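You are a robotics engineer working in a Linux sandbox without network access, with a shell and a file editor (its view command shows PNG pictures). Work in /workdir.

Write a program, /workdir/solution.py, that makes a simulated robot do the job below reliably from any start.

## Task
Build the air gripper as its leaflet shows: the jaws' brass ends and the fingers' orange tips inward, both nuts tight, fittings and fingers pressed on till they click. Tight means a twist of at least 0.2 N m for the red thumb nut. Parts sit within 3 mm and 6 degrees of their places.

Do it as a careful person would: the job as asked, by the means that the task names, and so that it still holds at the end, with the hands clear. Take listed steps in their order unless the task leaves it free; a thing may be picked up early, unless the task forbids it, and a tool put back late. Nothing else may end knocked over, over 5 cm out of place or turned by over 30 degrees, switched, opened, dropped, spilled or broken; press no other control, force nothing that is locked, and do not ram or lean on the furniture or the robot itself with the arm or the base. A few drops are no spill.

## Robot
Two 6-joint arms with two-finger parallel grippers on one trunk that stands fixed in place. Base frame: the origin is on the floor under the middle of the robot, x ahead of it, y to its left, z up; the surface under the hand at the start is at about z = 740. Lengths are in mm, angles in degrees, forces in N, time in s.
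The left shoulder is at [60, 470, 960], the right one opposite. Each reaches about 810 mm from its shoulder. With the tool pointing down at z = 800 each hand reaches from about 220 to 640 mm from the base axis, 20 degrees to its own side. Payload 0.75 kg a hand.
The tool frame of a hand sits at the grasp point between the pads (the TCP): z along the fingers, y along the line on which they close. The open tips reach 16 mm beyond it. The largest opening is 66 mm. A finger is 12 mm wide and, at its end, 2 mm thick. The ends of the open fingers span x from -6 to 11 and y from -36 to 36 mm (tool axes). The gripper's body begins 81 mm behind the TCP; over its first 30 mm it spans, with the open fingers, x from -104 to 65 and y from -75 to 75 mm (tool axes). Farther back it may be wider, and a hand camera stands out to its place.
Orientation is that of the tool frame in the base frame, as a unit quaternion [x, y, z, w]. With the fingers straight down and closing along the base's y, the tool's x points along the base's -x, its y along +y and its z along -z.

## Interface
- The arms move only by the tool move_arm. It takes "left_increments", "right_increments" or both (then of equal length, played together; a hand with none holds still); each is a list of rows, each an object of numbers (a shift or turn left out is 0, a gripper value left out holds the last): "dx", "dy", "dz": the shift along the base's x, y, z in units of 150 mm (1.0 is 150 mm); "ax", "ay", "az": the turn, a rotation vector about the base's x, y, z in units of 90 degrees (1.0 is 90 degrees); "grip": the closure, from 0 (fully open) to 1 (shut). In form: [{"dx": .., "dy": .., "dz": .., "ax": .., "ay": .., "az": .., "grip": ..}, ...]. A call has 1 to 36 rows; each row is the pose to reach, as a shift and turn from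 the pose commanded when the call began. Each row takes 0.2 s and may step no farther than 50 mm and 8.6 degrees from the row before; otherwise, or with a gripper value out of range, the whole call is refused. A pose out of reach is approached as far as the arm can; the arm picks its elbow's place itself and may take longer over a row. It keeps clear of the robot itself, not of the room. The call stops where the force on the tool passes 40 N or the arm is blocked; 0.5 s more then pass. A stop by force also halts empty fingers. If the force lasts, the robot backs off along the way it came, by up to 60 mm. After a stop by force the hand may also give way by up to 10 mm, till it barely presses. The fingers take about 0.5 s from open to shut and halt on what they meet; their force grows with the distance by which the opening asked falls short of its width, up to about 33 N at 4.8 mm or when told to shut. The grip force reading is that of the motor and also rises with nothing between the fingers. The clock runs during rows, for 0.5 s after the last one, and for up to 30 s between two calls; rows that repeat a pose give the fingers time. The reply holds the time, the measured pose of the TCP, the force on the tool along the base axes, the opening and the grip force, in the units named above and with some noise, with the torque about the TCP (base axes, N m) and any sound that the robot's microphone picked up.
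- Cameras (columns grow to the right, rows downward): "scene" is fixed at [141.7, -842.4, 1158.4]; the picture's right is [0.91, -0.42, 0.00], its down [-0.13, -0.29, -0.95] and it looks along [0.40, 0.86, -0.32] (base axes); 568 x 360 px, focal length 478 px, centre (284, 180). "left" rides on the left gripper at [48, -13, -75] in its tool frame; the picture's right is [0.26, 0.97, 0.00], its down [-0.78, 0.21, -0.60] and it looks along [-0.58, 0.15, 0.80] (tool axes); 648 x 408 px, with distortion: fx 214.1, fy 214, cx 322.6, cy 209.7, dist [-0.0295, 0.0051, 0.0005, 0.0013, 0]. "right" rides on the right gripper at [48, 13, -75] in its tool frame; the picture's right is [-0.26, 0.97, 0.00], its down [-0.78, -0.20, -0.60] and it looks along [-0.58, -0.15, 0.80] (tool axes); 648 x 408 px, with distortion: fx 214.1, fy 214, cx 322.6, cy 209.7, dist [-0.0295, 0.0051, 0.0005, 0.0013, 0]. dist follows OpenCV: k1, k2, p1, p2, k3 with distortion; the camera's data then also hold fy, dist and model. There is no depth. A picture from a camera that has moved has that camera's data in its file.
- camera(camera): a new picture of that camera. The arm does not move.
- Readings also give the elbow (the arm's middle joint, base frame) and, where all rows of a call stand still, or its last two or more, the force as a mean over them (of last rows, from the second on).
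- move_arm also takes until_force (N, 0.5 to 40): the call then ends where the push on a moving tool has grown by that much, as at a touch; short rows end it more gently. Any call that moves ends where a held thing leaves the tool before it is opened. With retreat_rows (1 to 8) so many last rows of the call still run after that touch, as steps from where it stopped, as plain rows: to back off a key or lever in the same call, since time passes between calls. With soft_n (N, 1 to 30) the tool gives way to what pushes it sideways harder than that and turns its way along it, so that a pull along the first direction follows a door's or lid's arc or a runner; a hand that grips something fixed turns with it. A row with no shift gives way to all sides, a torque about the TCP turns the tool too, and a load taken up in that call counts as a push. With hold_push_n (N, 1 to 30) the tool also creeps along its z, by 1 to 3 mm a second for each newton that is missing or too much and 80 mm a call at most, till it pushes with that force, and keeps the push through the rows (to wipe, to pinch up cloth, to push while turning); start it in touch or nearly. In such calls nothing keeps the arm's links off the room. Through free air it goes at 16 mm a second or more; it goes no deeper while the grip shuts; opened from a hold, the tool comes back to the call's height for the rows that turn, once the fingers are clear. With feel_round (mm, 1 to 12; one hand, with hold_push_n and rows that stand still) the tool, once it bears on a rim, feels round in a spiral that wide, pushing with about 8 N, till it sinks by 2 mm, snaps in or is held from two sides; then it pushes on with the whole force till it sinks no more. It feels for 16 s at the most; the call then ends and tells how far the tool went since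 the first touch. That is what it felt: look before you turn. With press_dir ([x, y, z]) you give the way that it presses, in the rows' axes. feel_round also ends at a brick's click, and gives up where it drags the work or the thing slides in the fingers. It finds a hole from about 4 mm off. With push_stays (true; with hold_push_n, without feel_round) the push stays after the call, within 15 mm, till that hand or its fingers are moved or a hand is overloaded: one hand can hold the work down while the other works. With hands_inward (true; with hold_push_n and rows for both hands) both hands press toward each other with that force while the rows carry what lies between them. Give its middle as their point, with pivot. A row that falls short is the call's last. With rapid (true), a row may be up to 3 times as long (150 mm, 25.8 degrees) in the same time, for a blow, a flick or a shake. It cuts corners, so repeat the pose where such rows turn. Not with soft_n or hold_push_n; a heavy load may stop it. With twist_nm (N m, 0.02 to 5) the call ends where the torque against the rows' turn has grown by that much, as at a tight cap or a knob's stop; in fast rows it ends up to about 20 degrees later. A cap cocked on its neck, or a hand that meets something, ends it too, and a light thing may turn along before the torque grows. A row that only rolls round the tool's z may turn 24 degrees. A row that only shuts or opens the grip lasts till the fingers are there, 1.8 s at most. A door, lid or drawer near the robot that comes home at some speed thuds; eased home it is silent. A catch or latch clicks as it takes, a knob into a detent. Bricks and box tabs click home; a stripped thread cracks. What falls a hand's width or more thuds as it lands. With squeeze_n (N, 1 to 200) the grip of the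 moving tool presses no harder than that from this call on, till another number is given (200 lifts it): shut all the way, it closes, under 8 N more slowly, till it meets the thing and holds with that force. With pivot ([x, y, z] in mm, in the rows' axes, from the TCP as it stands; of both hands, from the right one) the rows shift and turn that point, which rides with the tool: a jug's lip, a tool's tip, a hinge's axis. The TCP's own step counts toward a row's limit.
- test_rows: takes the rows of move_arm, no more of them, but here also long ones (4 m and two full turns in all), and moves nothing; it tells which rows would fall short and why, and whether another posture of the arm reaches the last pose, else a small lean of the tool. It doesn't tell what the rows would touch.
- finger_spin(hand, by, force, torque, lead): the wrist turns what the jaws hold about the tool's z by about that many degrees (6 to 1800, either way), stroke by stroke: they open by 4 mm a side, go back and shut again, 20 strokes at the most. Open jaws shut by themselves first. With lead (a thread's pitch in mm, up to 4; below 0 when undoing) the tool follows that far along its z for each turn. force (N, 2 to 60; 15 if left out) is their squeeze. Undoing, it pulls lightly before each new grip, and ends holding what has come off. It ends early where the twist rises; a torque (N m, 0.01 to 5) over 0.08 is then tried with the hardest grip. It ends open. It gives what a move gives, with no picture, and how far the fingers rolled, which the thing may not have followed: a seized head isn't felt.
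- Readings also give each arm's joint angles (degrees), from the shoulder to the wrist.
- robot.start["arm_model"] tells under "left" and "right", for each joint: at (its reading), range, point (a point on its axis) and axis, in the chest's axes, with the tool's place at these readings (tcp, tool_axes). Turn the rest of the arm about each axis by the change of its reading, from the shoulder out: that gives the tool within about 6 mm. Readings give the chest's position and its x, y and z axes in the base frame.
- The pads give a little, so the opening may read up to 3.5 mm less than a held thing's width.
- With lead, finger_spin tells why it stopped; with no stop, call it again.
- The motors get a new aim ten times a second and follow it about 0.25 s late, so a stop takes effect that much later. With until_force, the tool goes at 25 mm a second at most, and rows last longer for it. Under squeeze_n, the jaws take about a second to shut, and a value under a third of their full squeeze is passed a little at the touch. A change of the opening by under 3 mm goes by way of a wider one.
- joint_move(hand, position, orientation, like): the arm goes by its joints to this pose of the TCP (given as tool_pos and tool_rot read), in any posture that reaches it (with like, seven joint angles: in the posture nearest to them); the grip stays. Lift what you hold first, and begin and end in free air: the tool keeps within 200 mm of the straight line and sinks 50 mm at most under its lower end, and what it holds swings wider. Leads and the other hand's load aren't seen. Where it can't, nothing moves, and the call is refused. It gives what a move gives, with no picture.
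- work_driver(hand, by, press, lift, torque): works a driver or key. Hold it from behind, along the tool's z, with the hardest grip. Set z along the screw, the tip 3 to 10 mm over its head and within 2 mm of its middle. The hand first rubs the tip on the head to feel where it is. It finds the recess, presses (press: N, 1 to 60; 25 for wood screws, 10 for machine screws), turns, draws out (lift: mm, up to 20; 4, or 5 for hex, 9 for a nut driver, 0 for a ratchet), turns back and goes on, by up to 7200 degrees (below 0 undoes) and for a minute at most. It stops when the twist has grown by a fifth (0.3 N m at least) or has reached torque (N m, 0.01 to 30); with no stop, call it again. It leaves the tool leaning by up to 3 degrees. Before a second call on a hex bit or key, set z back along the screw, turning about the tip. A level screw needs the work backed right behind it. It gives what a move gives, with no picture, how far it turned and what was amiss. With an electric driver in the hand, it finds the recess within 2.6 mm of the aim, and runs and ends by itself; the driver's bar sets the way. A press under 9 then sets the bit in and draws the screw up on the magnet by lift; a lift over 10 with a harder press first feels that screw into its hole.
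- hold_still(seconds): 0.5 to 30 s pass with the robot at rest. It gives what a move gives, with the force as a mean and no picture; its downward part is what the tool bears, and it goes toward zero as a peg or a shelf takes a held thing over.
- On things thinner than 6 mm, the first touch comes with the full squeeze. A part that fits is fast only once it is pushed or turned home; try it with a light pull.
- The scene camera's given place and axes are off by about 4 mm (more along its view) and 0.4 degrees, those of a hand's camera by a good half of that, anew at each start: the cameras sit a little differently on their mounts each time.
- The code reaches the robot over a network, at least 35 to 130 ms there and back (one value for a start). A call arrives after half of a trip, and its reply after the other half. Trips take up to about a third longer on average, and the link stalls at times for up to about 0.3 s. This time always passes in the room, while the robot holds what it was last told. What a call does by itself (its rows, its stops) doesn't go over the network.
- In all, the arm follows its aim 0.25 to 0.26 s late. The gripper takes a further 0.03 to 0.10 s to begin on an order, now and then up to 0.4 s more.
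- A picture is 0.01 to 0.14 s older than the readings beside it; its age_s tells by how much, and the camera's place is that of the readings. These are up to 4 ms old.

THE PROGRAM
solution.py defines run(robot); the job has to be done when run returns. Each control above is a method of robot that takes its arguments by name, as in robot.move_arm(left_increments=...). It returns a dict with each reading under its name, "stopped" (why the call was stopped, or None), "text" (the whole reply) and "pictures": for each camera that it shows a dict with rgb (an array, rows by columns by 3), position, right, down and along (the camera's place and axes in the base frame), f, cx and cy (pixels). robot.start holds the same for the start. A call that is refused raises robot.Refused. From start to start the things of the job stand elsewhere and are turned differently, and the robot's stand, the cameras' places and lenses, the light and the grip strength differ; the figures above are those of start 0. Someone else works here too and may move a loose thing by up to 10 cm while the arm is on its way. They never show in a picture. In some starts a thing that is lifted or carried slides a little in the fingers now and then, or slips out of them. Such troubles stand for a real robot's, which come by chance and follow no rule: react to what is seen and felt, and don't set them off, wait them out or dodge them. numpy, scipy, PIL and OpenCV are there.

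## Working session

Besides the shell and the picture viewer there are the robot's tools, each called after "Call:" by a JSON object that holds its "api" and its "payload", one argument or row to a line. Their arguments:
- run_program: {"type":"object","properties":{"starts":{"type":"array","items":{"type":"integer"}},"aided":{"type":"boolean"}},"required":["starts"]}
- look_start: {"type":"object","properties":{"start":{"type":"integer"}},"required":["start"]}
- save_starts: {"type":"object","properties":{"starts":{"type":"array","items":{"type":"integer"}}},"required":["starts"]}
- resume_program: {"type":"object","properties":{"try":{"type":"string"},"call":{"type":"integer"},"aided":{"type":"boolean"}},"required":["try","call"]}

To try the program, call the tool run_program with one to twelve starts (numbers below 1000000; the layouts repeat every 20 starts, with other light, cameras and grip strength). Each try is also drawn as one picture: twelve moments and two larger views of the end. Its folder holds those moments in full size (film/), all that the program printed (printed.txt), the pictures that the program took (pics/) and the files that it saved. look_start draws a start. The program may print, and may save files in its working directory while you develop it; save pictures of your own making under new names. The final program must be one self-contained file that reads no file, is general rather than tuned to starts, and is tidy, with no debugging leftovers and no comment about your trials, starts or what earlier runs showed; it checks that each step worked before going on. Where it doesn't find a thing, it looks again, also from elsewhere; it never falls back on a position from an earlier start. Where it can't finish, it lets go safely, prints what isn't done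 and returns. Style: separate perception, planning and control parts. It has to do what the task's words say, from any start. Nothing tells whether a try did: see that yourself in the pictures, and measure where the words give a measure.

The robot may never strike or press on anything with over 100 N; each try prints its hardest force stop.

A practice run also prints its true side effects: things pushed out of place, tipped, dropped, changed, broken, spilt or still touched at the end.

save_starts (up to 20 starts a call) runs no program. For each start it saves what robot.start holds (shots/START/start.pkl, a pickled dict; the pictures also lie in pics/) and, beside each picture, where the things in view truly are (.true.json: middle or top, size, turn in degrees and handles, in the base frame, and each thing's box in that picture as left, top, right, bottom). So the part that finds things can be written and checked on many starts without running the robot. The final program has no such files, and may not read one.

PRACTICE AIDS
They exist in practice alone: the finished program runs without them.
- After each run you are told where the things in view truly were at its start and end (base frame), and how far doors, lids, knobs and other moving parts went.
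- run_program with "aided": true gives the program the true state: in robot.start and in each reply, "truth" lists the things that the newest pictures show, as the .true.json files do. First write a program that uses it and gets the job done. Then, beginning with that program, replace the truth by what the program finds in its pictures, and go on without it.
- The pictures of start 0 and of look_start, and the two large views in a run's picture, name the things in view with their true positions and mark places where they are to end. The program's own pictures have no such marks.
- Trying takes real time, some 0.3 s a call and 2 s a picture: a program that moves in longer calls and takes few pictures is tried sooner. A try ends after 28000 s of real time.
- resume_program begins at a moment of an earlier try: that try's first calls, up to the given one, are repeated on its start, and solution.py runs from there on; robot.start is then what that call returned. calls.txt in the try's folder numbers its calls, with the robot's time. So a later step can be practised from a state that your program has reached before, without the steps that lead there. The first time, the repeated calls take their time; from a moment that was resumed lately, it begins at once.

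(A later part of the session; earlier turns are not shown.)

```bash
cd /workdir && cat src/g_planning.py
```

```text
# ======================================================================================
# Planning: room, reach and ways
# ======================================================================================

DOWN = np.diag([-1.0, 1.0, -1.0])
PINCH = np.array([PAD_X, 0.0, 13.0])
LEAST_SLACK, EASY_SLACK = 10.0, 38.0
HAND_BOXES = {
    "rail": ((-27, 27), (-76, 76), (-112, -80)),
    "camera": ((25, 65), (-27, 27), (-93, -67)),
    "bracket": ((-112, -27), (-28, 28), (-137, -90)),
    "wrist": ((-38, 38), (-38, 38), (-235, -112)),
}


def tool_pose(pinch, yaw=0.0, lean=0.0):
    """The tool with its pads at a point, turned about the vertical, then leaning about the line they close on."""
    rotation = turn((0, 0, yaw)) @ turn((0, -lean, 0)) @ DOWN
    return pose(pinch - rotation @ PINCH, rotation)


class Hull:
    """A convex piece of the hand or its load, in the tool's frame, that is to keep a margin."""

    def __init__(self, points, margin=0.0):
        self.points, self.margin = np.asarray(points, float), margin
        self.planes = np.unique(ConvexHull(self.points).equations.round(4), axis=0)


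@functools.cache
def hand_hulls(width):
    hulls = [Hull(list(itertools.product(*box)), 5.0) for box in HAND_BOXES.values()]
    for shape, margin in ((FINGER_BLADE, 0.0), (FINGER_KNUCKLE, 2.0)):
        hulls += [Hull(points, margin) for points in both_fingers(shape, width)]
    return hulls


@functools.cache
def wire_points(kind):
    """Points along all edges of a kind's solids."""
    points = []
    for _, corners in kind.shape.solids:
        lower, upper = np.split(corners[::max(1, len(corners) // 24)], 2)
        for starts, ends in ((lower, upper), (lower, np.roll(lower, 1, 0)), (upper, np.roll(upper, 1, 0))):
            for start, end in zip(starts, ends):
                points.append(np.linspace(start, end, int(np.linalg.norm(end - start) / 4) + 2))
    return np.concatenate(points)


class Room:
    """The table and the things on it, as obstacles."""

    FAR = 40.0

    def __init__(self, placed, floor):
        """placed lists (kind, pose)."""
        self.floor = floor
        self.points = np.concatenate([apply(place, wire_points(kind)) for kind, place in placed] + [np.zeros((0, 3))])
        shape = Shape()
        for kind, place in placed:
            shape.include(kind.shape, place, edges=False)
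        self.planes = [planes for planes, _ in shape.solids]
        self.low = np.array([corners.min(0) for _, corners in shape.solids]).reshape(-1, 3) - self.FAR
        self.high = np.array([corners.max(0) for _, corners in shape.solids]).reshape(-1, 3) + self.FAR

    def clearance(self, tool, hulls):
        """About the smallest distance between the hulls and the obstacles."""
        corners = apply(tool, np.concatenate([hull.points for hull in hulls]))
        margins = np.concatenate([np.full(len(hull.points), hull.margin) for hull in hulls])
        least = min(self.FAR, (corners[:, 2] - self.floor - margins).min())
        near = ((corners[:, None] > self.low) & (corners[:, None] < self.high)).all(2)
        for index in np.flatnonzero(near.any(0)):
            planes, chosen = self.planes[index], near[:, index]
            least = min(least, ((corners[chosen] @ planes[:, :3].T - planes[:, 3]).max(1) - margins[chosen]).min())
        within = ((self.points > corners.min(0) - self.FAR) & (self.points < corners.max(0) + self.FAR)).all(1)
        points = apply(inverse(tool), self.points[within])
        for hull in hulls if len(points) else ():
            least = min(least, (points @ hull.planes[:, :3].T + hull.planes[:, 3]).max(1).min() - hull.margin)
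        return least


def strain(linkage, tool):
    """What a pose of the tool asks of an arm; infinite where it can't be taken."""
    slack = linkage.slack(tool)
    if slack < LEAST_SLACK:
        return np.inf
    stretch = 0.04 * max(EASY_SLACK - slack, 0) ** 2 + 6 * max(LEAST_SLACK + 6 - slack, 0)
    twist, pitch, roll = np.abs(linkage.wrist_angles(tool))
    if twist > 80 or not 14 < pitch < 115 or roll > 163:
        return np.inf
    return stretch + 0.1 * twist + 0.05 * roll + 0.3 * max(roll - 110, 0) + 0.5 * max(30 - pitch, 0)


def within_reach(linkage, tool, slack=LEAST_SLACK):
    """The pose, drawn toward the shoulder on its level as far as it must be."""
    line = linkage.wrist(tool) - linkage.shoulder
    span = linkage.upper_arm + linkage.forearm - slack
    excess = np.linalg.norm(line[:2]) - np.sqrt(max(span ** 2 - line[2] ** 2, 0))
    return pose(tool[:3, 3] - max(excess, 0) * unit(line * (1, 1, 0)), tool[:3, :3])


def blend(linkage, start, end, share):
    """A pose between two others, on a way that keeps the wrist's roll within its range."""
    along = unit((1 - share) * start[:3, 2] + share * end[:3, 2])
    position = (1 - share) * start[:3, 3] + share * end[:3, 3]
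    swing = np.cross(start[:3, 2], along)
    tool = pose(position, turn(unit(swing) * np.degrees(np.arcsin(np.linalg.norm(swing)))) @ start[:3, :3])
    roll = (1 - share) * linkage.wrist_angles(start)[2] + share * linkage.wrist_angles(end)[2]
    return pose(position, turn(along * (roll - linkage.wrist_angles(tool)[2])) @ tool[:3, :3])


def leg(linkage, start, end, first=12.0, last=12.0, fastest=42.0):
    """Poses from one to another whose steps, in mm, grow from the first and shrink to the last."""
    step = gap(end, start)
    roll = abs(linkage.wrist_angles(end)[2] - linkage.wrist_angles(start)[2])
    swing = np.degrees(np.arccos(np.clip(start[:3, 2] @ end[:3, 2], -1, 1)))
    length = max(np.linalg.norm(step[:3]), 5.5 * max(np.linalg.norm(step[3:]), np.hypot(roll, swing)), 1e-3)
    marks = [0.0]
    while marks[-1] < length:
        marks.append(marks[-1] + min(fastest, first + 0.7 * marks[-1], last + 0.4 * (length - marks[-1])))
    if np.linalg.norm(step[3:]) < 10 and roll < 90:
        return [nudged(start, step * mark / marks[-1]) for mark in marks[1:]]
    return [blend(linkage, start, end, mark / marks[-1]) for mark in marks[1:-1]] + [end]


def way(linkage, room, hulls, start, goal):
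    """Poses that lead clear of the room from the start to the goal and come down on it from above.

    They keep away from the stretched arm, which is slow to follow.
    """
    near_goal = within_reach(linkage, raised(goal, 12))
    best = (-np.inf, None)
    for height in (0, 810, 845, 880, 915, 950, 1000):
        over_start = within_reach(linkage, raised(start, max(height - start[2, 3], 0)), 28.0)
        over_goal = within_reach(linkage, raised(goal, max(height - goal[2, 3], 28)), 28.0)
        rise = leg(linkage, start, over_start, 14, 25) if height > start[2, 3] else []
        across = leg(linkage, over_start if rise else start, over_goal, 25, 20)
        across = [within_reach(linkage, tool, 22.0) for tool in across]
        fall = leg(linkage, over_goal, near_goal, 16, 7) + leg(linkage, near_goal, goal, 6, 4)
        margin = min(room.clearance(raised(tool, -8), hulls) for tool in across)
        best = max(best, (margin, rise + across + fall), key=lambda option: option[0])
        if margin > 14:
            break
    return best[1]


# ======================================================================================
# Planning: grasps and seats
# ======================================================================================

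class Hold:
    """A way to pinch a thing: the point on it, the turn of the hand about its z and its width there.

    A skewed hold meets a square part on its edges, which is a last resort for reaching it.
    """

    def __init__(self, point, yaw, width, for_seat=True):
        self.point, self.yaw, self.width = np.array(point, float), yaw, width
        self.skewed = yaw % 90 != 0
        self.for_seat = for_seat and not self.skewed


HOLDS = {
    "fitting": [Hold((0, 0, 20), 0, 14)],
    "sensor": [Hold((0, 0, 31), 0, 13)],
    "piston": [Hold((0, 0, 19), 0, 12)],
    "guide": [Hold((0, 0, 8), 90, 48)],
    "jaw": [Hold((0, 0, 21), yaw + skew, 13 if skew else 12) for skew in (0, -20, 20) for yaw in (0, 90, 180, 270)],
    "cover": [Hold((0, 0, 3), 90, 48)],
    "nut": [Hold((-2, 0, 19), 0, 25)],
    "finger": [*(Hold((0, 0, 36), yaw + skew, 21 if skew else 18.5) for skew in (0, -15, 15) for yaw in (90, 270)),
               *(Hold((0, 5.6, 42), yaw, 30, for_seat=False) for yaw in (0, 180))],
}
GRASP_PLAY, RELEASE_PLAY = 16.0, 8.0
MAT_GRAZE, MOST_LEAN = 2.5, 62.0
EASY_COST, SKEW_COST = 40.0, 30.0
STAGES = {"left": (330, -50), "right": (400, -240)}
ARC_STEP, ARC_SLACK = 8, 26.0
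THREAD_LENGTH, THREAD_PITCH = 7.4, 1.25


class Seat:
    """Where a part belongs: on which thing and where on it.

    Its guidance begins at depth above that place. The hand brings it down to the height short, from
    where it falls or is screwed home.
    """

    def __init__(self, name, base, place, depth, short=0.0, clicks=False):
        self.name, self.base, self.place = name, base, place
        self.depth, self.short, self.clicks = depth, short, clicks
        self.threaded = name == "nut"
        self.part, self.done = None, False

    @property
    def pose(self):
        base = self.base.part or self.base if isinstance(self.base, Seat) else self.base
        return base.pose @ self.place


def seats_in_order(body):
    """The leaflet's steps."""
    fittings = [Seat("fitting", body, pose((x, y, z - 11)), 11, clicks=True) for x, y, z in PORTS[::-1]]
    sensors = [Seat("sensor", body, pose((x, y, z - 20)), 20) for x, y, z in SENSOR_HOLES[::-1]]
    piston = Seat("piston", body, pose((0, 0, BLOCK_TOP - 20)), 20, short=7)
    guide = Seat("guide", body, pose((0, 0, BLOCK_TOP)), STUD_TOP - BLOCK_TOP)
    jaws = [Seat("jaw", guide, upright(0, side * 23.5, 4, 90 + 90 * side), 12) for side in (1, -1)]
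    cover = Seat("cover", body, pose((0, 0, BLOCK_TOP + GUIDE_HEIGHT)), 19)
    nuts = [Seat("nut", body, pose((0, side * STUD_Y, BLOCK_TOP + GUIDE_HEIGHT + COVER_HEIGHT)), 9, short=THREAD_LENGTH)
            for side in (-1, 1)]
    fingers = [Seat("finger", jaw, pose((0, 0, 18)), 13, clicks=True) for jaw in jaws]
    return [*fittings, *sensors, piston, guide, *jaws, cover, *nuts, *fingers]


class Plan:
    """One carrying of a thing: by which hand, held how, taken under which of its turns, and to what pose."""

    def __init__(self, side, thing, hold, lean, spin, goal, cost):
        self.side, self.thing, self.hold, self.lean = side, thing, hold, lean
        self.spin, self.goal, self.cost = spin, goal, cost
        self.grasp = tool_pose(hold.point, hold.yaw, lean)
        self.seat = None

    @property
    def end(self):
        """The thing's pose at its goal, as it is known now."""
        return raised(self.seat.pose, self.seat.short) @ self.goal if self.seat else self.goal

    @property
    def put(self):
        """The tool's pose that brings the thing there, as it sits in the hand now."""
        return self.end @ inverse(self.thing.place.value)

    def clearing(self, place):
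        """How far the hand has to rise for its tips to be clear above the thing at a pose."""
        return ((self.thing.kind.corners - self.hold.point) @ place[2, :3]).max() + 8

    @property
    def take(self):
        """The tool's pose at the thing, as it is known now."""
        return self.thing.pose @ spun(self.spin) @ self.grasp


def cheapest(plans):
    return min(filter(None, plans), key=lambda plan: plan.cost, default=None)


class Planner:
    """Chooses grasps that serve both where a thing is and where it has to go.

    foreseen are seats that count as filled. failed are poses of the tool that led to a setback.
    """

    def __init__(self, world, foreseen=()):
        self.world = world
        self.foreseen = [(KINDS[seat.name], seat.pose) for seat in foreseen]
        self.failed = []

    def room(self, *but, also=(), floor=TABLE_Z - MAT_GRAZE):
        placed = [(thing.kind, thing.pose) for thing in self.world.known(*but) if not thing.holder]
        return Room([*placed, *self.foreseen, *also], floor)

    def effort(self, side, tool, rise):
        """The cost of a pose at which the hand takes or leaves a thing, and above which it must be able to rise."""
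        linkage = self.world.hands[side].linkage
        lean, roll = 180 - tilt_of(tool), abs(np.degrees(np.arcsin(tool[2, 1])))
        if lean > MOST_LEAN or roll > 20 or linkage.slack(raised(tool, rise)) < LEAST_SLACK:
            return np.inf
        failures = sum(np.abs(gap(tool, other)).max() < 7 for other in self.failed)
        return strain(linkage, tool) + 0.5 * lean + roll + 25 * failures

    def best_turn(self, side, room, places, grasp, opening, rise):
        """Among poses of a thing, the cost and index of the one that a hand serves best with that grasp."""
        tools = [place @ grasp for place in places]
        costs = [self.effort(side, tool, rise) for tool in tools]
        best = (np.inf, None)
        for index in np.argsort(costs):
            if costs[index] >= best[0]:
                break
            clearance = min(room.clearance(raised(tools[index], height), hand_hulls(opening)) for height in (0, rise / 2))
            if clearance > 1.5:
                best = min(best, (costs[index] + 3 * max(5 - clearance, 0), index), key=lambda option: option[0])
        return best

    def carry(self, side, thing, start, goals, depth, holds, leans):
        """The best plan for one hand to take the thing from a pose to one of the goal poses, or None."""
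        room, room_there = self.room(thing, also=[(thing.kind, start)]), self.room(thing)
        starts = [start @ spun(angle) for angle in thing.kind.turns]
        best = None
        for lean, hold in itertools.product(sorted(leans, key=abs), holds):
            extra = SKEW_COST * hold.skewed
            if best and best.cost <= extra + abs(lean) * (not lies(start)):
                continue
            grasp = tool_pose(hold.point, hold.yaw, lean)
            take, spin = self.best_turn(side, room, starts, grasp, min(hold.width + GRASP_PLAY, OPEN_WIDTH), 25)
            if spin is None:
                continue
            put, goal = self.best_turn(side, room_there, goals, grasp, hold.width + RELEASE_PLAY, depth + 15)
            if goal is not None and (not best or take + put + extra < best.cost):
                best = Plan(side, thing, hold, lean, thing.kind.turns[spin], goals[goal], take + put + extra)
        return best

    def to_seat(self, thing, seat):
        goals = [raised(seat.pose, seat.short) @ spun(angle) for angle in thing.kind.turns]
        holds = [hold for hold in HOLDS[seat.name] if hold.for_seat]
        leans = range(0 if seat.threaded else -28, 29, 4)
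        plan = self.carry("right", thing, thing.pose, goals, seat.depth - seat.short, holds, leans)
        if plan:
            plan.seat, plan.goal = seat, inverse(raised(seat.pose, seat.short)) @ plan.goal
        return plan

    def mat_goals(self, side, thing, rest):
        """Poses for the thing, so resting, on a place of the mat that has room round it and suits the right hand."""
        points = self.room(thing).points
        spots = np.array(list(itertools.product(range(290, 461, 10), range(-380, 61, 10))), float)
        free = cKDTree(points[:, :2]).query(spots)[0] - thing.kind.radius
        costs = np.linalg.norm(spots - STAGES[side], axis=1) + 4 * np.maximum(45 - free, 0) + 1000 * (free < 15)
        x, y = spots[costs.argmin()]
        step = 15 if thing.kind.round and not lies(rest) else 30
        return [upright(x, y, TABLE_Z, angle) @ rest for angle in range(-180, 180, step)]

    def stand_up(self, side, thing, start):
        """A plan that stands the thing upright where the right hand can take it to its seat."""
        leans = range(-60, 61, 5)
        return self.carry(side, thing, start, self.mat_goals(side, thing, thing.kind.rests[0]), 0, HOLDS[thing.kind.name], leans)

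    def lay_ready(self, side, thing):
        """A plan that lays a fallen thing on its side in such a way that the same hand can then stand it up."""
        plans = []
        for rest in thing.kind.rests:
            if 60 < tilt_of(rest) < 120:
                goals = [goal for goal in self.mat_goals(side, thing, rest) if self.stand_up(side, thing, goal)]
                leans = range(-175, 181, 5)
                plans.append(self.carry(side, thing, thing.pose, goals, 0, HOLDS[thing.kind.name], leans))
        return cheapest(plans)

    def to_mat(self, thing):
        plan = cheapest(self.stand_up(side, thing, thing.pose) for side in STAGES)
        if plan or not lies(thing.pose):
            return plan
        return self.lay_ready("right", thing) or self.lay_ready("left", thing)

    def next_move(self, thing, seat):
        """Straight to the seat where that is easy, else by way of the mat."""
        direct = self.to_seat(thing, seat)
        if direct and (direct.cost < EASY_COST or thing.staged):
            return direct
        return self.to_mat(thing) or direct

    def suits(self, plan):
        """Whether the hand can still finish a plan, with the thing as it now sits in the fingers."""
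        opening = plan.hold.width + RELEASE_PLAY
        return (np.isfinite(strain(self.world.hands[plan.side].linkage, plan.put))
                and self.room().clearance(plan.put, hand_hulls(opening)) > -1.5)

    def divert(self, plan):
        """Changes a plan so that the held thing goes to the mat: upright if the hand can, else as it hangs."""
        thing, grasp = plan.thing, inverse(plan.thing.place.value)
        for rest in (thing.kind.rests[0], thing.kind.resting(thing.pose[:3, :3])):
            goals = self.mat_goals(plan.side, thing, rest)
            index = self.best_turn(plan.side, self.room(), goals, grasp, plan.hold.width + RELEASE_PLAY, 15)[1]
            if index is not None:
                break
        plan.seat, plan.goal = None, goals[len(goals) // 2 if index is None else index]

    def arc(self, tool, axis, sense, most):
        """Poses by which the right hand swings about an upright axis as far as it easily can."""
        hand, tools = self.world.hands["right"], []
        for angle in np.arange(ARC_STEP, most + 1, ARC_STEP):
            swung = about(axis, (0, 0, sense * angle)) @ tool
            read = hand.read_for(swung)
            if strain(hand.linkage, read) > 30 or hand.linkage.slack(read) < ARC_SLACK:
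                break
            tools.append(swung)
        return tools

    def winding_grasp(self, seat, height, stroke, depth):
        """The hand, that much deeper than usual, at a nut that high over its seat, wound back for a clockwise stroke."""
        axis = raised(seat.pose, height)[:3, 3]
        outward = heading(axis - self.world.hands["right"].linkage.shoulder)
        options = []
        for lean in range(0, 27, 2):
            middle = pose(axis) @ spun(outward) @ tool_pose(HOLDS["nut"][0].point, 0, lean) @ pose((0, 0, depth))
            tools = [middle] + self.arc(middle, axis, 1, stroke / 2)
            options.append((ARC_STEP * len(tools) - 1.5 * lean, tools[-1]))
        return max(options, key=lambda option: option[0])[1]
```

```bash
cd /workdir && cat src/f_world.py
```

```text
# ======================================================================================
# Perception: the things on the table
# ======================================================================================

GOOD_SUPPORT = 0.3
FARTHEST_STRAY = 220.0
MAP_CELL = 2.0
MAP_X, MAP_Y = np.arange(230, 830, MAP_CELL), np.arange(-480, 330, MAP_CELL)


class Thing:
    """One thing. Its place is in the frame of the hand that holds it or the board it stands in, else of the base."""

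    def __init__(self, kind, estimator):
        self.kind = kind
        self.place = estimator.add(np.eye(4), np.zeros(6))
        self.holder = None
        self.nest = None
        self.seat = None
        self.known = self.met = self.sought = self.staged = False
        self.hints = []
        self.misses = 0
        self.support = 0.0  # dev

    def linked(self):
        if self.holder:
            return self.holder.tool() @ self.place.linked()
        return self.nest.linked() @ self.place.linked() if self.nest else self.place.linked()

    @property
    def pose(self):
        return self.linked().pose if self.holder or self.nest else self.place.value

    @property
    def loose(self):
        return bool(self.kind.keys) and not (self.kind.fixed or self.holder or self.nest or self.seat)

    def slack(self, scale=1.0):
        """How it may have shifted unnoticed."""
        if self.holder:
            return spread_matrix(scale * np.array([1.0, 0.3, 1.5, 1.5, 3.0, 0.0 if self.kind.round else 1.5]))
        return self.kind.play(self.pose, 1.2 * scale, 40 / self.kind.radius * scale)


class View:
    """A picture of a hand's camera, without what the hand's own fingers hide."""

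    def __init__(self, shot, hand):
        self.hand, self.picture = hand, Picture(shot)
        hand.move_to(told_pose(shot) @ inverse(hand.told_mount))
        self.seen, self.missed = set(), set()

    def mask_fingers(self):
        to_camera = inverse(self.hand.mount.value)
        hulls = [apply(to_camera, points) for hull in (FINGER_BLADE, FINGER_KNUCKLE)
                 for points in both_fingers(hull, self.hand.width)]
        self.picture.cover(hulls, 2)

    def from_above(self, image, z):
        """The image as it lies on the level z."""
        grid = np.stack(np.broadcast_arrays(MAP_X[:, None], MAP_Y[None, :], z), -1)
        points = apply(inverse(self.hand.camera().pose), grid)
        pixels = self.picture.project(points)
        usable = self.picture.is_free(pixels) & (points[..., 2] > 0.45 * np.linalg.norm(points, axis=-1))
        return sample(image, pixels) * usable


def patches(top_view, size, count):
    """The places, with their yaws, where a map holds patches of that size."""
    width, length = size
    reach = int(0.5 * np.hypot(width, length) / MAP_CELL) + 6
    x, y = np.meshgrid(*[np.arange(-reach, reach + 1) * MAP_CELL] * 2, indexing="ij")
    yaws = np.arange(-90, 90, 360 / reach) if max(size) > 40 else np.zeros(1)
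    responses = []
    for yaw in np.radians(yaws):
        outside = np.maximum(np.abs(x * np.cos(yaw) + y * np.sin(yaw)) - width / 2,
                             np.abs(y * np.cos(yaw) - x * np.sin(yaw)) - length / 2)
        inside, ring = outside <= 0, (outside > 3) & (outside < 11)
        kernel = (inside / inside.sum() - 0.8 * ring / ring.sum()).astype(np.float32)
        responses.append(cv2.filter2D(top_view.astype(np.float32), -1, kernel, borderType=cv2.BORDER_CONSTANT))
    best, turned = np.max(responses, 0), np.argmax(responses, 0)
    peaks = np.argwhere((best == ndimage.maximum_filter(best, max(7, int(min(size) / MAP_CELL)))) & (best > 0.12))
    peaks = sorted(peaks, key=lambda peak: -best[tuple(peak)])[:count]
    return [(MAP_X[i], MAP_Y[j], yaws[turned[i, j]]) for i, j in peaks]


class World:
    """What is known of the hands and the things, kept up to date from pictures."""

    def __init__(self, start):
        self.filter = Filter()
        self.hands = {side: Hand(start, side, self.filter) for side in ("left", "right")}
        self.things = [Thing(kind, self.filter) for name, kind in KINDS.items() for _ in range(1 + (name in PAIRS))]

    def all(self, name):
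        return [thing for thing in self.things if thing.kind.name == name]

    def one(self, name):
        return self.all(name)[0]

    def known(self, *but):
        return [thing for thing in self.things if thing.known and thing not in but]

    def held_by(self, hand):
        return next((thing for thing in self.things if thing.holder is hand), None)

    def take_in(self, shot, side, *but):
        """Updates everything that a picture shows, and returns the view."""
        view = View(shot, self.hands[side])
        self.calibrate(view)
        view.mask_fingers()
        for thing in self.known(*but):
            if not thing.holder:
                self.observe(view, thing)
        nested = {thing for thing in self.things if thing.nest}
        if nested & view.missed and not nested & view.seen:
            view.missed.add(self.one("board"))
        for thing in self.known():
            if thing in view.missed and thing.loose:
                self.find(view, thing.kind.name, thorough=True)
                if thing.misses > 2:
                    self.lose(thing)
        return view

    def calibrate(self, view):
        """Finds how the camera sits on its mount from the edges of the open fingers."""
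        hand = view.hand
        if hand.calibrations >= 6 or hand.width < 25 or self.held_by(hand):
            return
        seen, shape = Linked(np.eye(4)).seen_from(hand.mount.linked()), finger_outline(hand.width)
        covariance = self.filter.spread(seen) + spread_matrix((0.5, 0.5, 0.5, 0.05, 0.05, 0.05))
        start = search(view.picture, shape, seen.pose, covariance, most=4000)[1]
        match = Match(view.picture, shape, seen.pose, covariance, start, noise=0.5)
        if match.support > 0.45:
            self.absorb(seen, match)
            hand.calibrations += 1

    def absorb(self, seen, match):
        step = gap(match.pose, seen.pose)
        self.filter.update(seen, match.information, match.pull + match.information @ step,
                           match.floor + np.diag(np.square(0.05 * step)))

    def screens(self, camera, kind, place, *but):
        """The other things that may stand between the camera and a thing of that kind, in the camera's frame."""
        back = inverse(camera)
        middle = apply(back @ place, kind.middle)
        found = []
        for other in self.known(*but):
            at = back @ other.pose
            centre = apply(at, other.kind.middle)
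            share = np.clip(centre @ middle / (middle @ middle), 0, 1)
            if np.linalg.norm(centre - share * middle) < other.kind.radius + kind.radius:
                found.append((other.kind.shape, at))
        return found

    def match(self, view, thing, slack):
        """Fits a thing near where it is believed to be; returns its linked pose in the camera too."""
        camera = view.hand.camera()
        seen = thing.linked().seen_from(camera)
        axes = thing.holder.tool().pose[:3, :3] if thing.holder else np.eye(3)
        into_camera = both_turned(camera.pose[:3, :3].T @ axes)
        covariance = self.filter.spread(seen) + into_camera @ slack @ into_camera.T
        screens = self.screens(camera.pose, thing.kind, thing.pose, thing)
        start = search(view.picture, thing.kind.shape, seen.pose, covariance, screens)[1]
        return seen, Match(view.picture, thing.kind.shape, seen.pose, covariance, start, screens)

    def rise(self, view, thing):
        """How far a thing that is guided sideways stands above its place, or None if it isn't seen."""
        seen, match = self.match(view, thing, spread_matrix((0.5, 0.5, 4.0, 1.0, 1.0, 0.0)))
        note("rise", thing.kind.name, round(match.support, 2), gap(view.hand.camera().pose @ match.pose, thing.pose))  # dev
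        return (view.hand.camera().pose @ match.pose)[2, 3] - thing.pose[2, 3] if match.support > GOOD_SUPPORT else None

    def observe(self, view, thing, scales=(1.0,)):
        """Looks for a thing where it should be and learns from it. Tells whether it was there.

        A search at a wider scale counts only if it fits clearly better.
        """
        options = [(scale, *self.match(view, thing, thing.slack(scale))) for scale in scales]
        scale, seen, match = max(options, key=lambda option: option[2].support - 0.02 * option[0])
        if match.support < GOOD_SUPPORT:
            if match.share > 0.6 and match.expected > 25:
                thing.misses += 1
                view.missed.add(thing)
            return False
        step = gap(match.pose, seen.pose)
        if step @ np.linalg.solve(self.filter.spread(seen) + match.covariance + match.floor, step) > 12:
            if thing.kind.fixed:
                self.filter.loosen(view.hand.drift, spread_matrix(Hand.DRIFT))
            else:
                self.filter.loosen(thing.place, thing.slack(scale))
        self.absorb(seen, match)
        thing.misses = 0
        thing.support = match.support  # dev
        view.seen.add(thing)
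        return True

    def take_up(self, thing, hand, spin, point, grasp):
        """The pads have closed on a point of the thing: they centre it and square it to themselves."""
        ideal = inverse(grasp) @ pose(point)
        pinch = (thing.linked() @ Linked(upright(0, 0, 0, spin) @ pose(point))).seen_from(hand.tool())
        kept = np.array([1.0, 0, 1, 0, 1, 0])
        pinch = Linked(nudged(ideal, kept * gap(pinch.pose, ideal)), kept[:, None] * pinch.slope)
        held = pinch @ Linked(pose(-point))
        carry = carry_over(held.pose[:3, 3] - pinch.pose[:3, 3])
        self.filter.assign(thing.place, held, carry @ spread_matrix((0.4, 0.4, 0.5, 1.5, 1.5, 1.0)) @ carry.T)
        if thing.nest:
            self.filter.loosen(thing.nest.place, thing.nest.slack())
        thing.holder, thing.nest, thing.misses = hand, None, 0

    def put_down(self, thing, place, shift):
        """The thing has been let go and should rest at the pose, give or take a level shift."""
        thing.holder, thing.misses = None, 0
        self.filter.assign(thing.place, Linked(place), thing.kind.play(place, shift, 30 * shift / thing.kind.radius))

    def lose(self, thing, *hints):
        """The thing isn't where it was believed to be. The hints are poses where it may have ended."""
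        note("LOST", thing.kind.name, thing.pose[:3, 3])  # dev
        self.filter.assign(thing.place, Linked(thing.pose), np.zeros((6, 6)))
        thing.holder = thing.nest = thing.seat = None
        thing.known = thing.sought = thing.staged = False
        thing.hints = list(hints)

    def unexplained(self, view):
        """A mask of the picture without the known things, except for the board that others stand on."""
        mask = np.ones(view.picture.free.shape, np.float32)
        back = inverse(view.hand.camera().pose)
        for thing in self.known(self.one("board")):
            for _, corners in thing.kind.shape.solids:
                points = apply(back @ thing.pose, corners)
                if points[:, 2].min() > 5:
                    hull = cv2.convexHull(np.round(view.picture.project(points)).astype(np.int32))
                    cv2.fillConvexPoly(mask, hull, 0)
                    cv2.polylines(mask, [hull], True, 0, 3)
        return mask

    def on_board(self, x, y):
        board = self.one("board")
        return board.known and (np.abs(apply(inverse(board.pose), (x, y, 0))) < board.kind.corners.max(0))[:2].all()

    def guesses(self, view, kind, thorough):
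        """Groups of poses, one group for each patch of the picture that might belong to such a thing."""
        mask = self.unexplained(view)
        small = len(kind.rests) > 1
        levels = (*kind.levels, BOARD_TOP) if thorough and small else kind.levels
        for rest, level, (stuff, spot, size) in itertools.product(kind.rests[:None if thorough else 1], levels, kind.keys):
            spot = apply(rest, spot)
            height = TABLE_Z + level + spot[2]
            top_view = view.from_above(view.picture.stuff(stuff) * mask, height)
            for x, y, yaw in patches(top_view, size, 5 if small else 3):
                if not small:
                    yaws = [yaw, yaw + 180][:3 - len(kind.turns)]
                elif self.on_board(x, y) != (level == BOARD_TOP):
                    continue
                else:
                    yaws = [0] if kind.round and abs(rest[2, 2]) > 0.9 else range(0, 360, 20)
                yield [upright(x, y, height, yaw) @ pose(-spot) @ rest for yaw in yaws]

    def nests_for(self, name):
        board = self.one("board")
        return [board.pose @ spun(angle) @ pose(nest)
                for nest in NESTS.get(name, ()) for angle in board.kind.turns if board.known]

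    def trial(self, view, kind, places):
        """The best match among some rough poses at one height, as (merit, match, resting pose)."""
        camera = view.hand.camera()
        rough = kind.play(places[0], 2.5 + 0.04 * kind.radius, 4.0 if kind.radius > 40 else 6.0, camera.pose[:3, :3].T)
        screens = self.screens(camera.pose, kind, places[0])
        starts = []
        for place in places:
            seen = Linked(place).seen_from(camera)
            covariance = self.filter.spread(seen)
            keep_depth = np.outer(*[np.r_[unit(seen.pose[:3, 3]), 0, 0, 0]] * 2)
            keep_depth[3:, 3:] = np.eye(3)
            covariance = rough + keep_depth @ covariance @ keep_depth
            starts.append((*search(view.picture, kind.shape, seen.pose, covariance, screens, 700), covariance, place))
        starts.sort(key=lambda start: -start[0])
        match, rest = max(((Match(view.picture, kind.shape, start, covariance, start, screens), place)
                           for _, start, covariance, place in starts[:3]), key=lambda option: option[0].support)
        eye, found = camera.pose[:3, 3], camera.pose @ match.pose
        ray = found[:3, 3] - eye
        merit = match.support - 0.002 * abs(found[2, 3] - rest[2, 3]) - 0.02 * lies(rest)
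        found[:3, 3] = eye + ray * (rest[2, 3] - eye[2]) / min(ray[2], -1.0)
        return merit * (match.share > 0.45), match, levelled(found, rest)

    def find(self, view, name, thorough=False):
        """Looks all over the picture for the things of a kind that aren't known or have just been missed.

        A thorough look also expects them fallen over, on the board, in its nests or where hinted.
        """
        kind = KINDS[name]
        missing = [thing for thing in self.all(name) if not thing.known or thing in view.missed and thing.loose]
        if not missing:
            return
        hints = [*self.nests_for(name), *(hint for thing in missing for hint in thing.hints)] if thorough else []
        groups = [*self.guesses(view, kind, thorough), *([hint] for hint in hints)]
        for merit, match, place in sorted((self.trial(view, kind, group) for group in groups), key=lambda trial: -trial[0]):
            if merit < GOOD_SUPPORT + 0.04:
                break
            middle = apply(place, kind.middle)
            taken = any(np.linalg.norm(middle - apply(other.pose, other.kind.middle)) < min(other.kind.radius, 15)
                        for other in self.known(*missing))
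            near = [thing for thing in missing if not thing.met or apart(thing.pose, place) < FARTHEST_STRAY]
            if near and not taken:
                thing = min(near, key=lambda thing: apart(thing.pose, place))
                missing.remove(thing)
                self.admit(view, thing, match, place)
                if thorough: note("FOUND", name, thing.known, round(merit, 2), thing.pose[:3, 3], round(yaw_of(thing.pose)), round(tilt_of(thing.pose)))  # dev

    def admit(self, view, thing, match, place):
        """Enters a thing that was just found resting at a pose."""
        before = thing.pose
        self.filter.assign(thing.place, Linked(place), thing.kind.play(place, 30.0, 15.0))
        self.absorb(thing.linked().seen_from(view.hand.camera()), match)
        view.missed.discard(thing)
        thing.known, thing.staged = self.observe(view, thing), False
        if thing.kind.name == "board":
            if thing.met and thing.pose[:3, 0] @ before[:3, 0] < 0:
                self.turn_board()
            elif thing.known and not thing.met:
                self.fill_nests(view)
        thing.met |= thing.known

    def turn_board(self):
        board = self.one("board")
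        self.filter.assign(board.place, board.linked() @ Linked(spun(180)), np.zeros((6, 6)))

    def find_leaflet(self, view):
        """Looks for the leaflet behind the body."""
        leaflet, body = self.one("leaflet"), self.one("body")
        if leaflet.known or not body.known:
            return
        camera = view.hand.camera().pose
        covariance = spread_matrix((18, 18, 0.5, 0.1, 0.1, 2), camera[:3, :3].T)
        matches = []
        for x, y in itertools.product((120, 180, 240), (-60, 0, 60, 120)):
            place = body.pose @ pose((x, y, 0))
            screens = self.screens(camera, leaflet.kind, place)
            start = search(view.picture, leaflet.kind.shape, inverse(camera) @ place, covariance, screens, 600)[1]
            matches.append(Match(view.picture, leaflet.kind.shape, start, covariance, start, screens))
        best = max(matches, key=lambda match: match.support * match.expected)
        if best.support > 0.5:
            self.admit(view, leaflet, best, levelled(camera @ best.pose, body.pose))

    def fill_nests(self, view):
        """Enters the small parts at their nests in the board, which is turned so that their colours agree."""
        board = self.one("board")
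        nests = [(KINDS[name], nest) for name, places in NESTS.items() for nest in places]

        def agreement(place):
            back = inverse(view.hand.camera().pose) @ place
            pixels = view.picture.project(apply(back, [np.add(nest, kind.keys[0][1]) for kind, nest in nests]))
            return sum(sample(cv2.blur(view.picture.stuff(kind.keys[0][0]), (7, 7)), pixel[None])[0]
                       for (kind, _), pixel in zip(nests, pixels))

        if agreement(board.pose @ spun(180)) > agreement(board.pose):
            self.turn_board()
        for name, places in NESTS.items():
            for thing, nest in zip(self.all(name), places):
                self.filter.assign(thing.place, Linked(pose(nest)), spread_matrix((0.5, 0.5, 0.3, 0.3, 0.3, 0)))
                thing.nest, thing.known, thing.met = board, True, True
        for name in NESTS:
            for thing in self.all(name):
                self.observe(view, thing)
```

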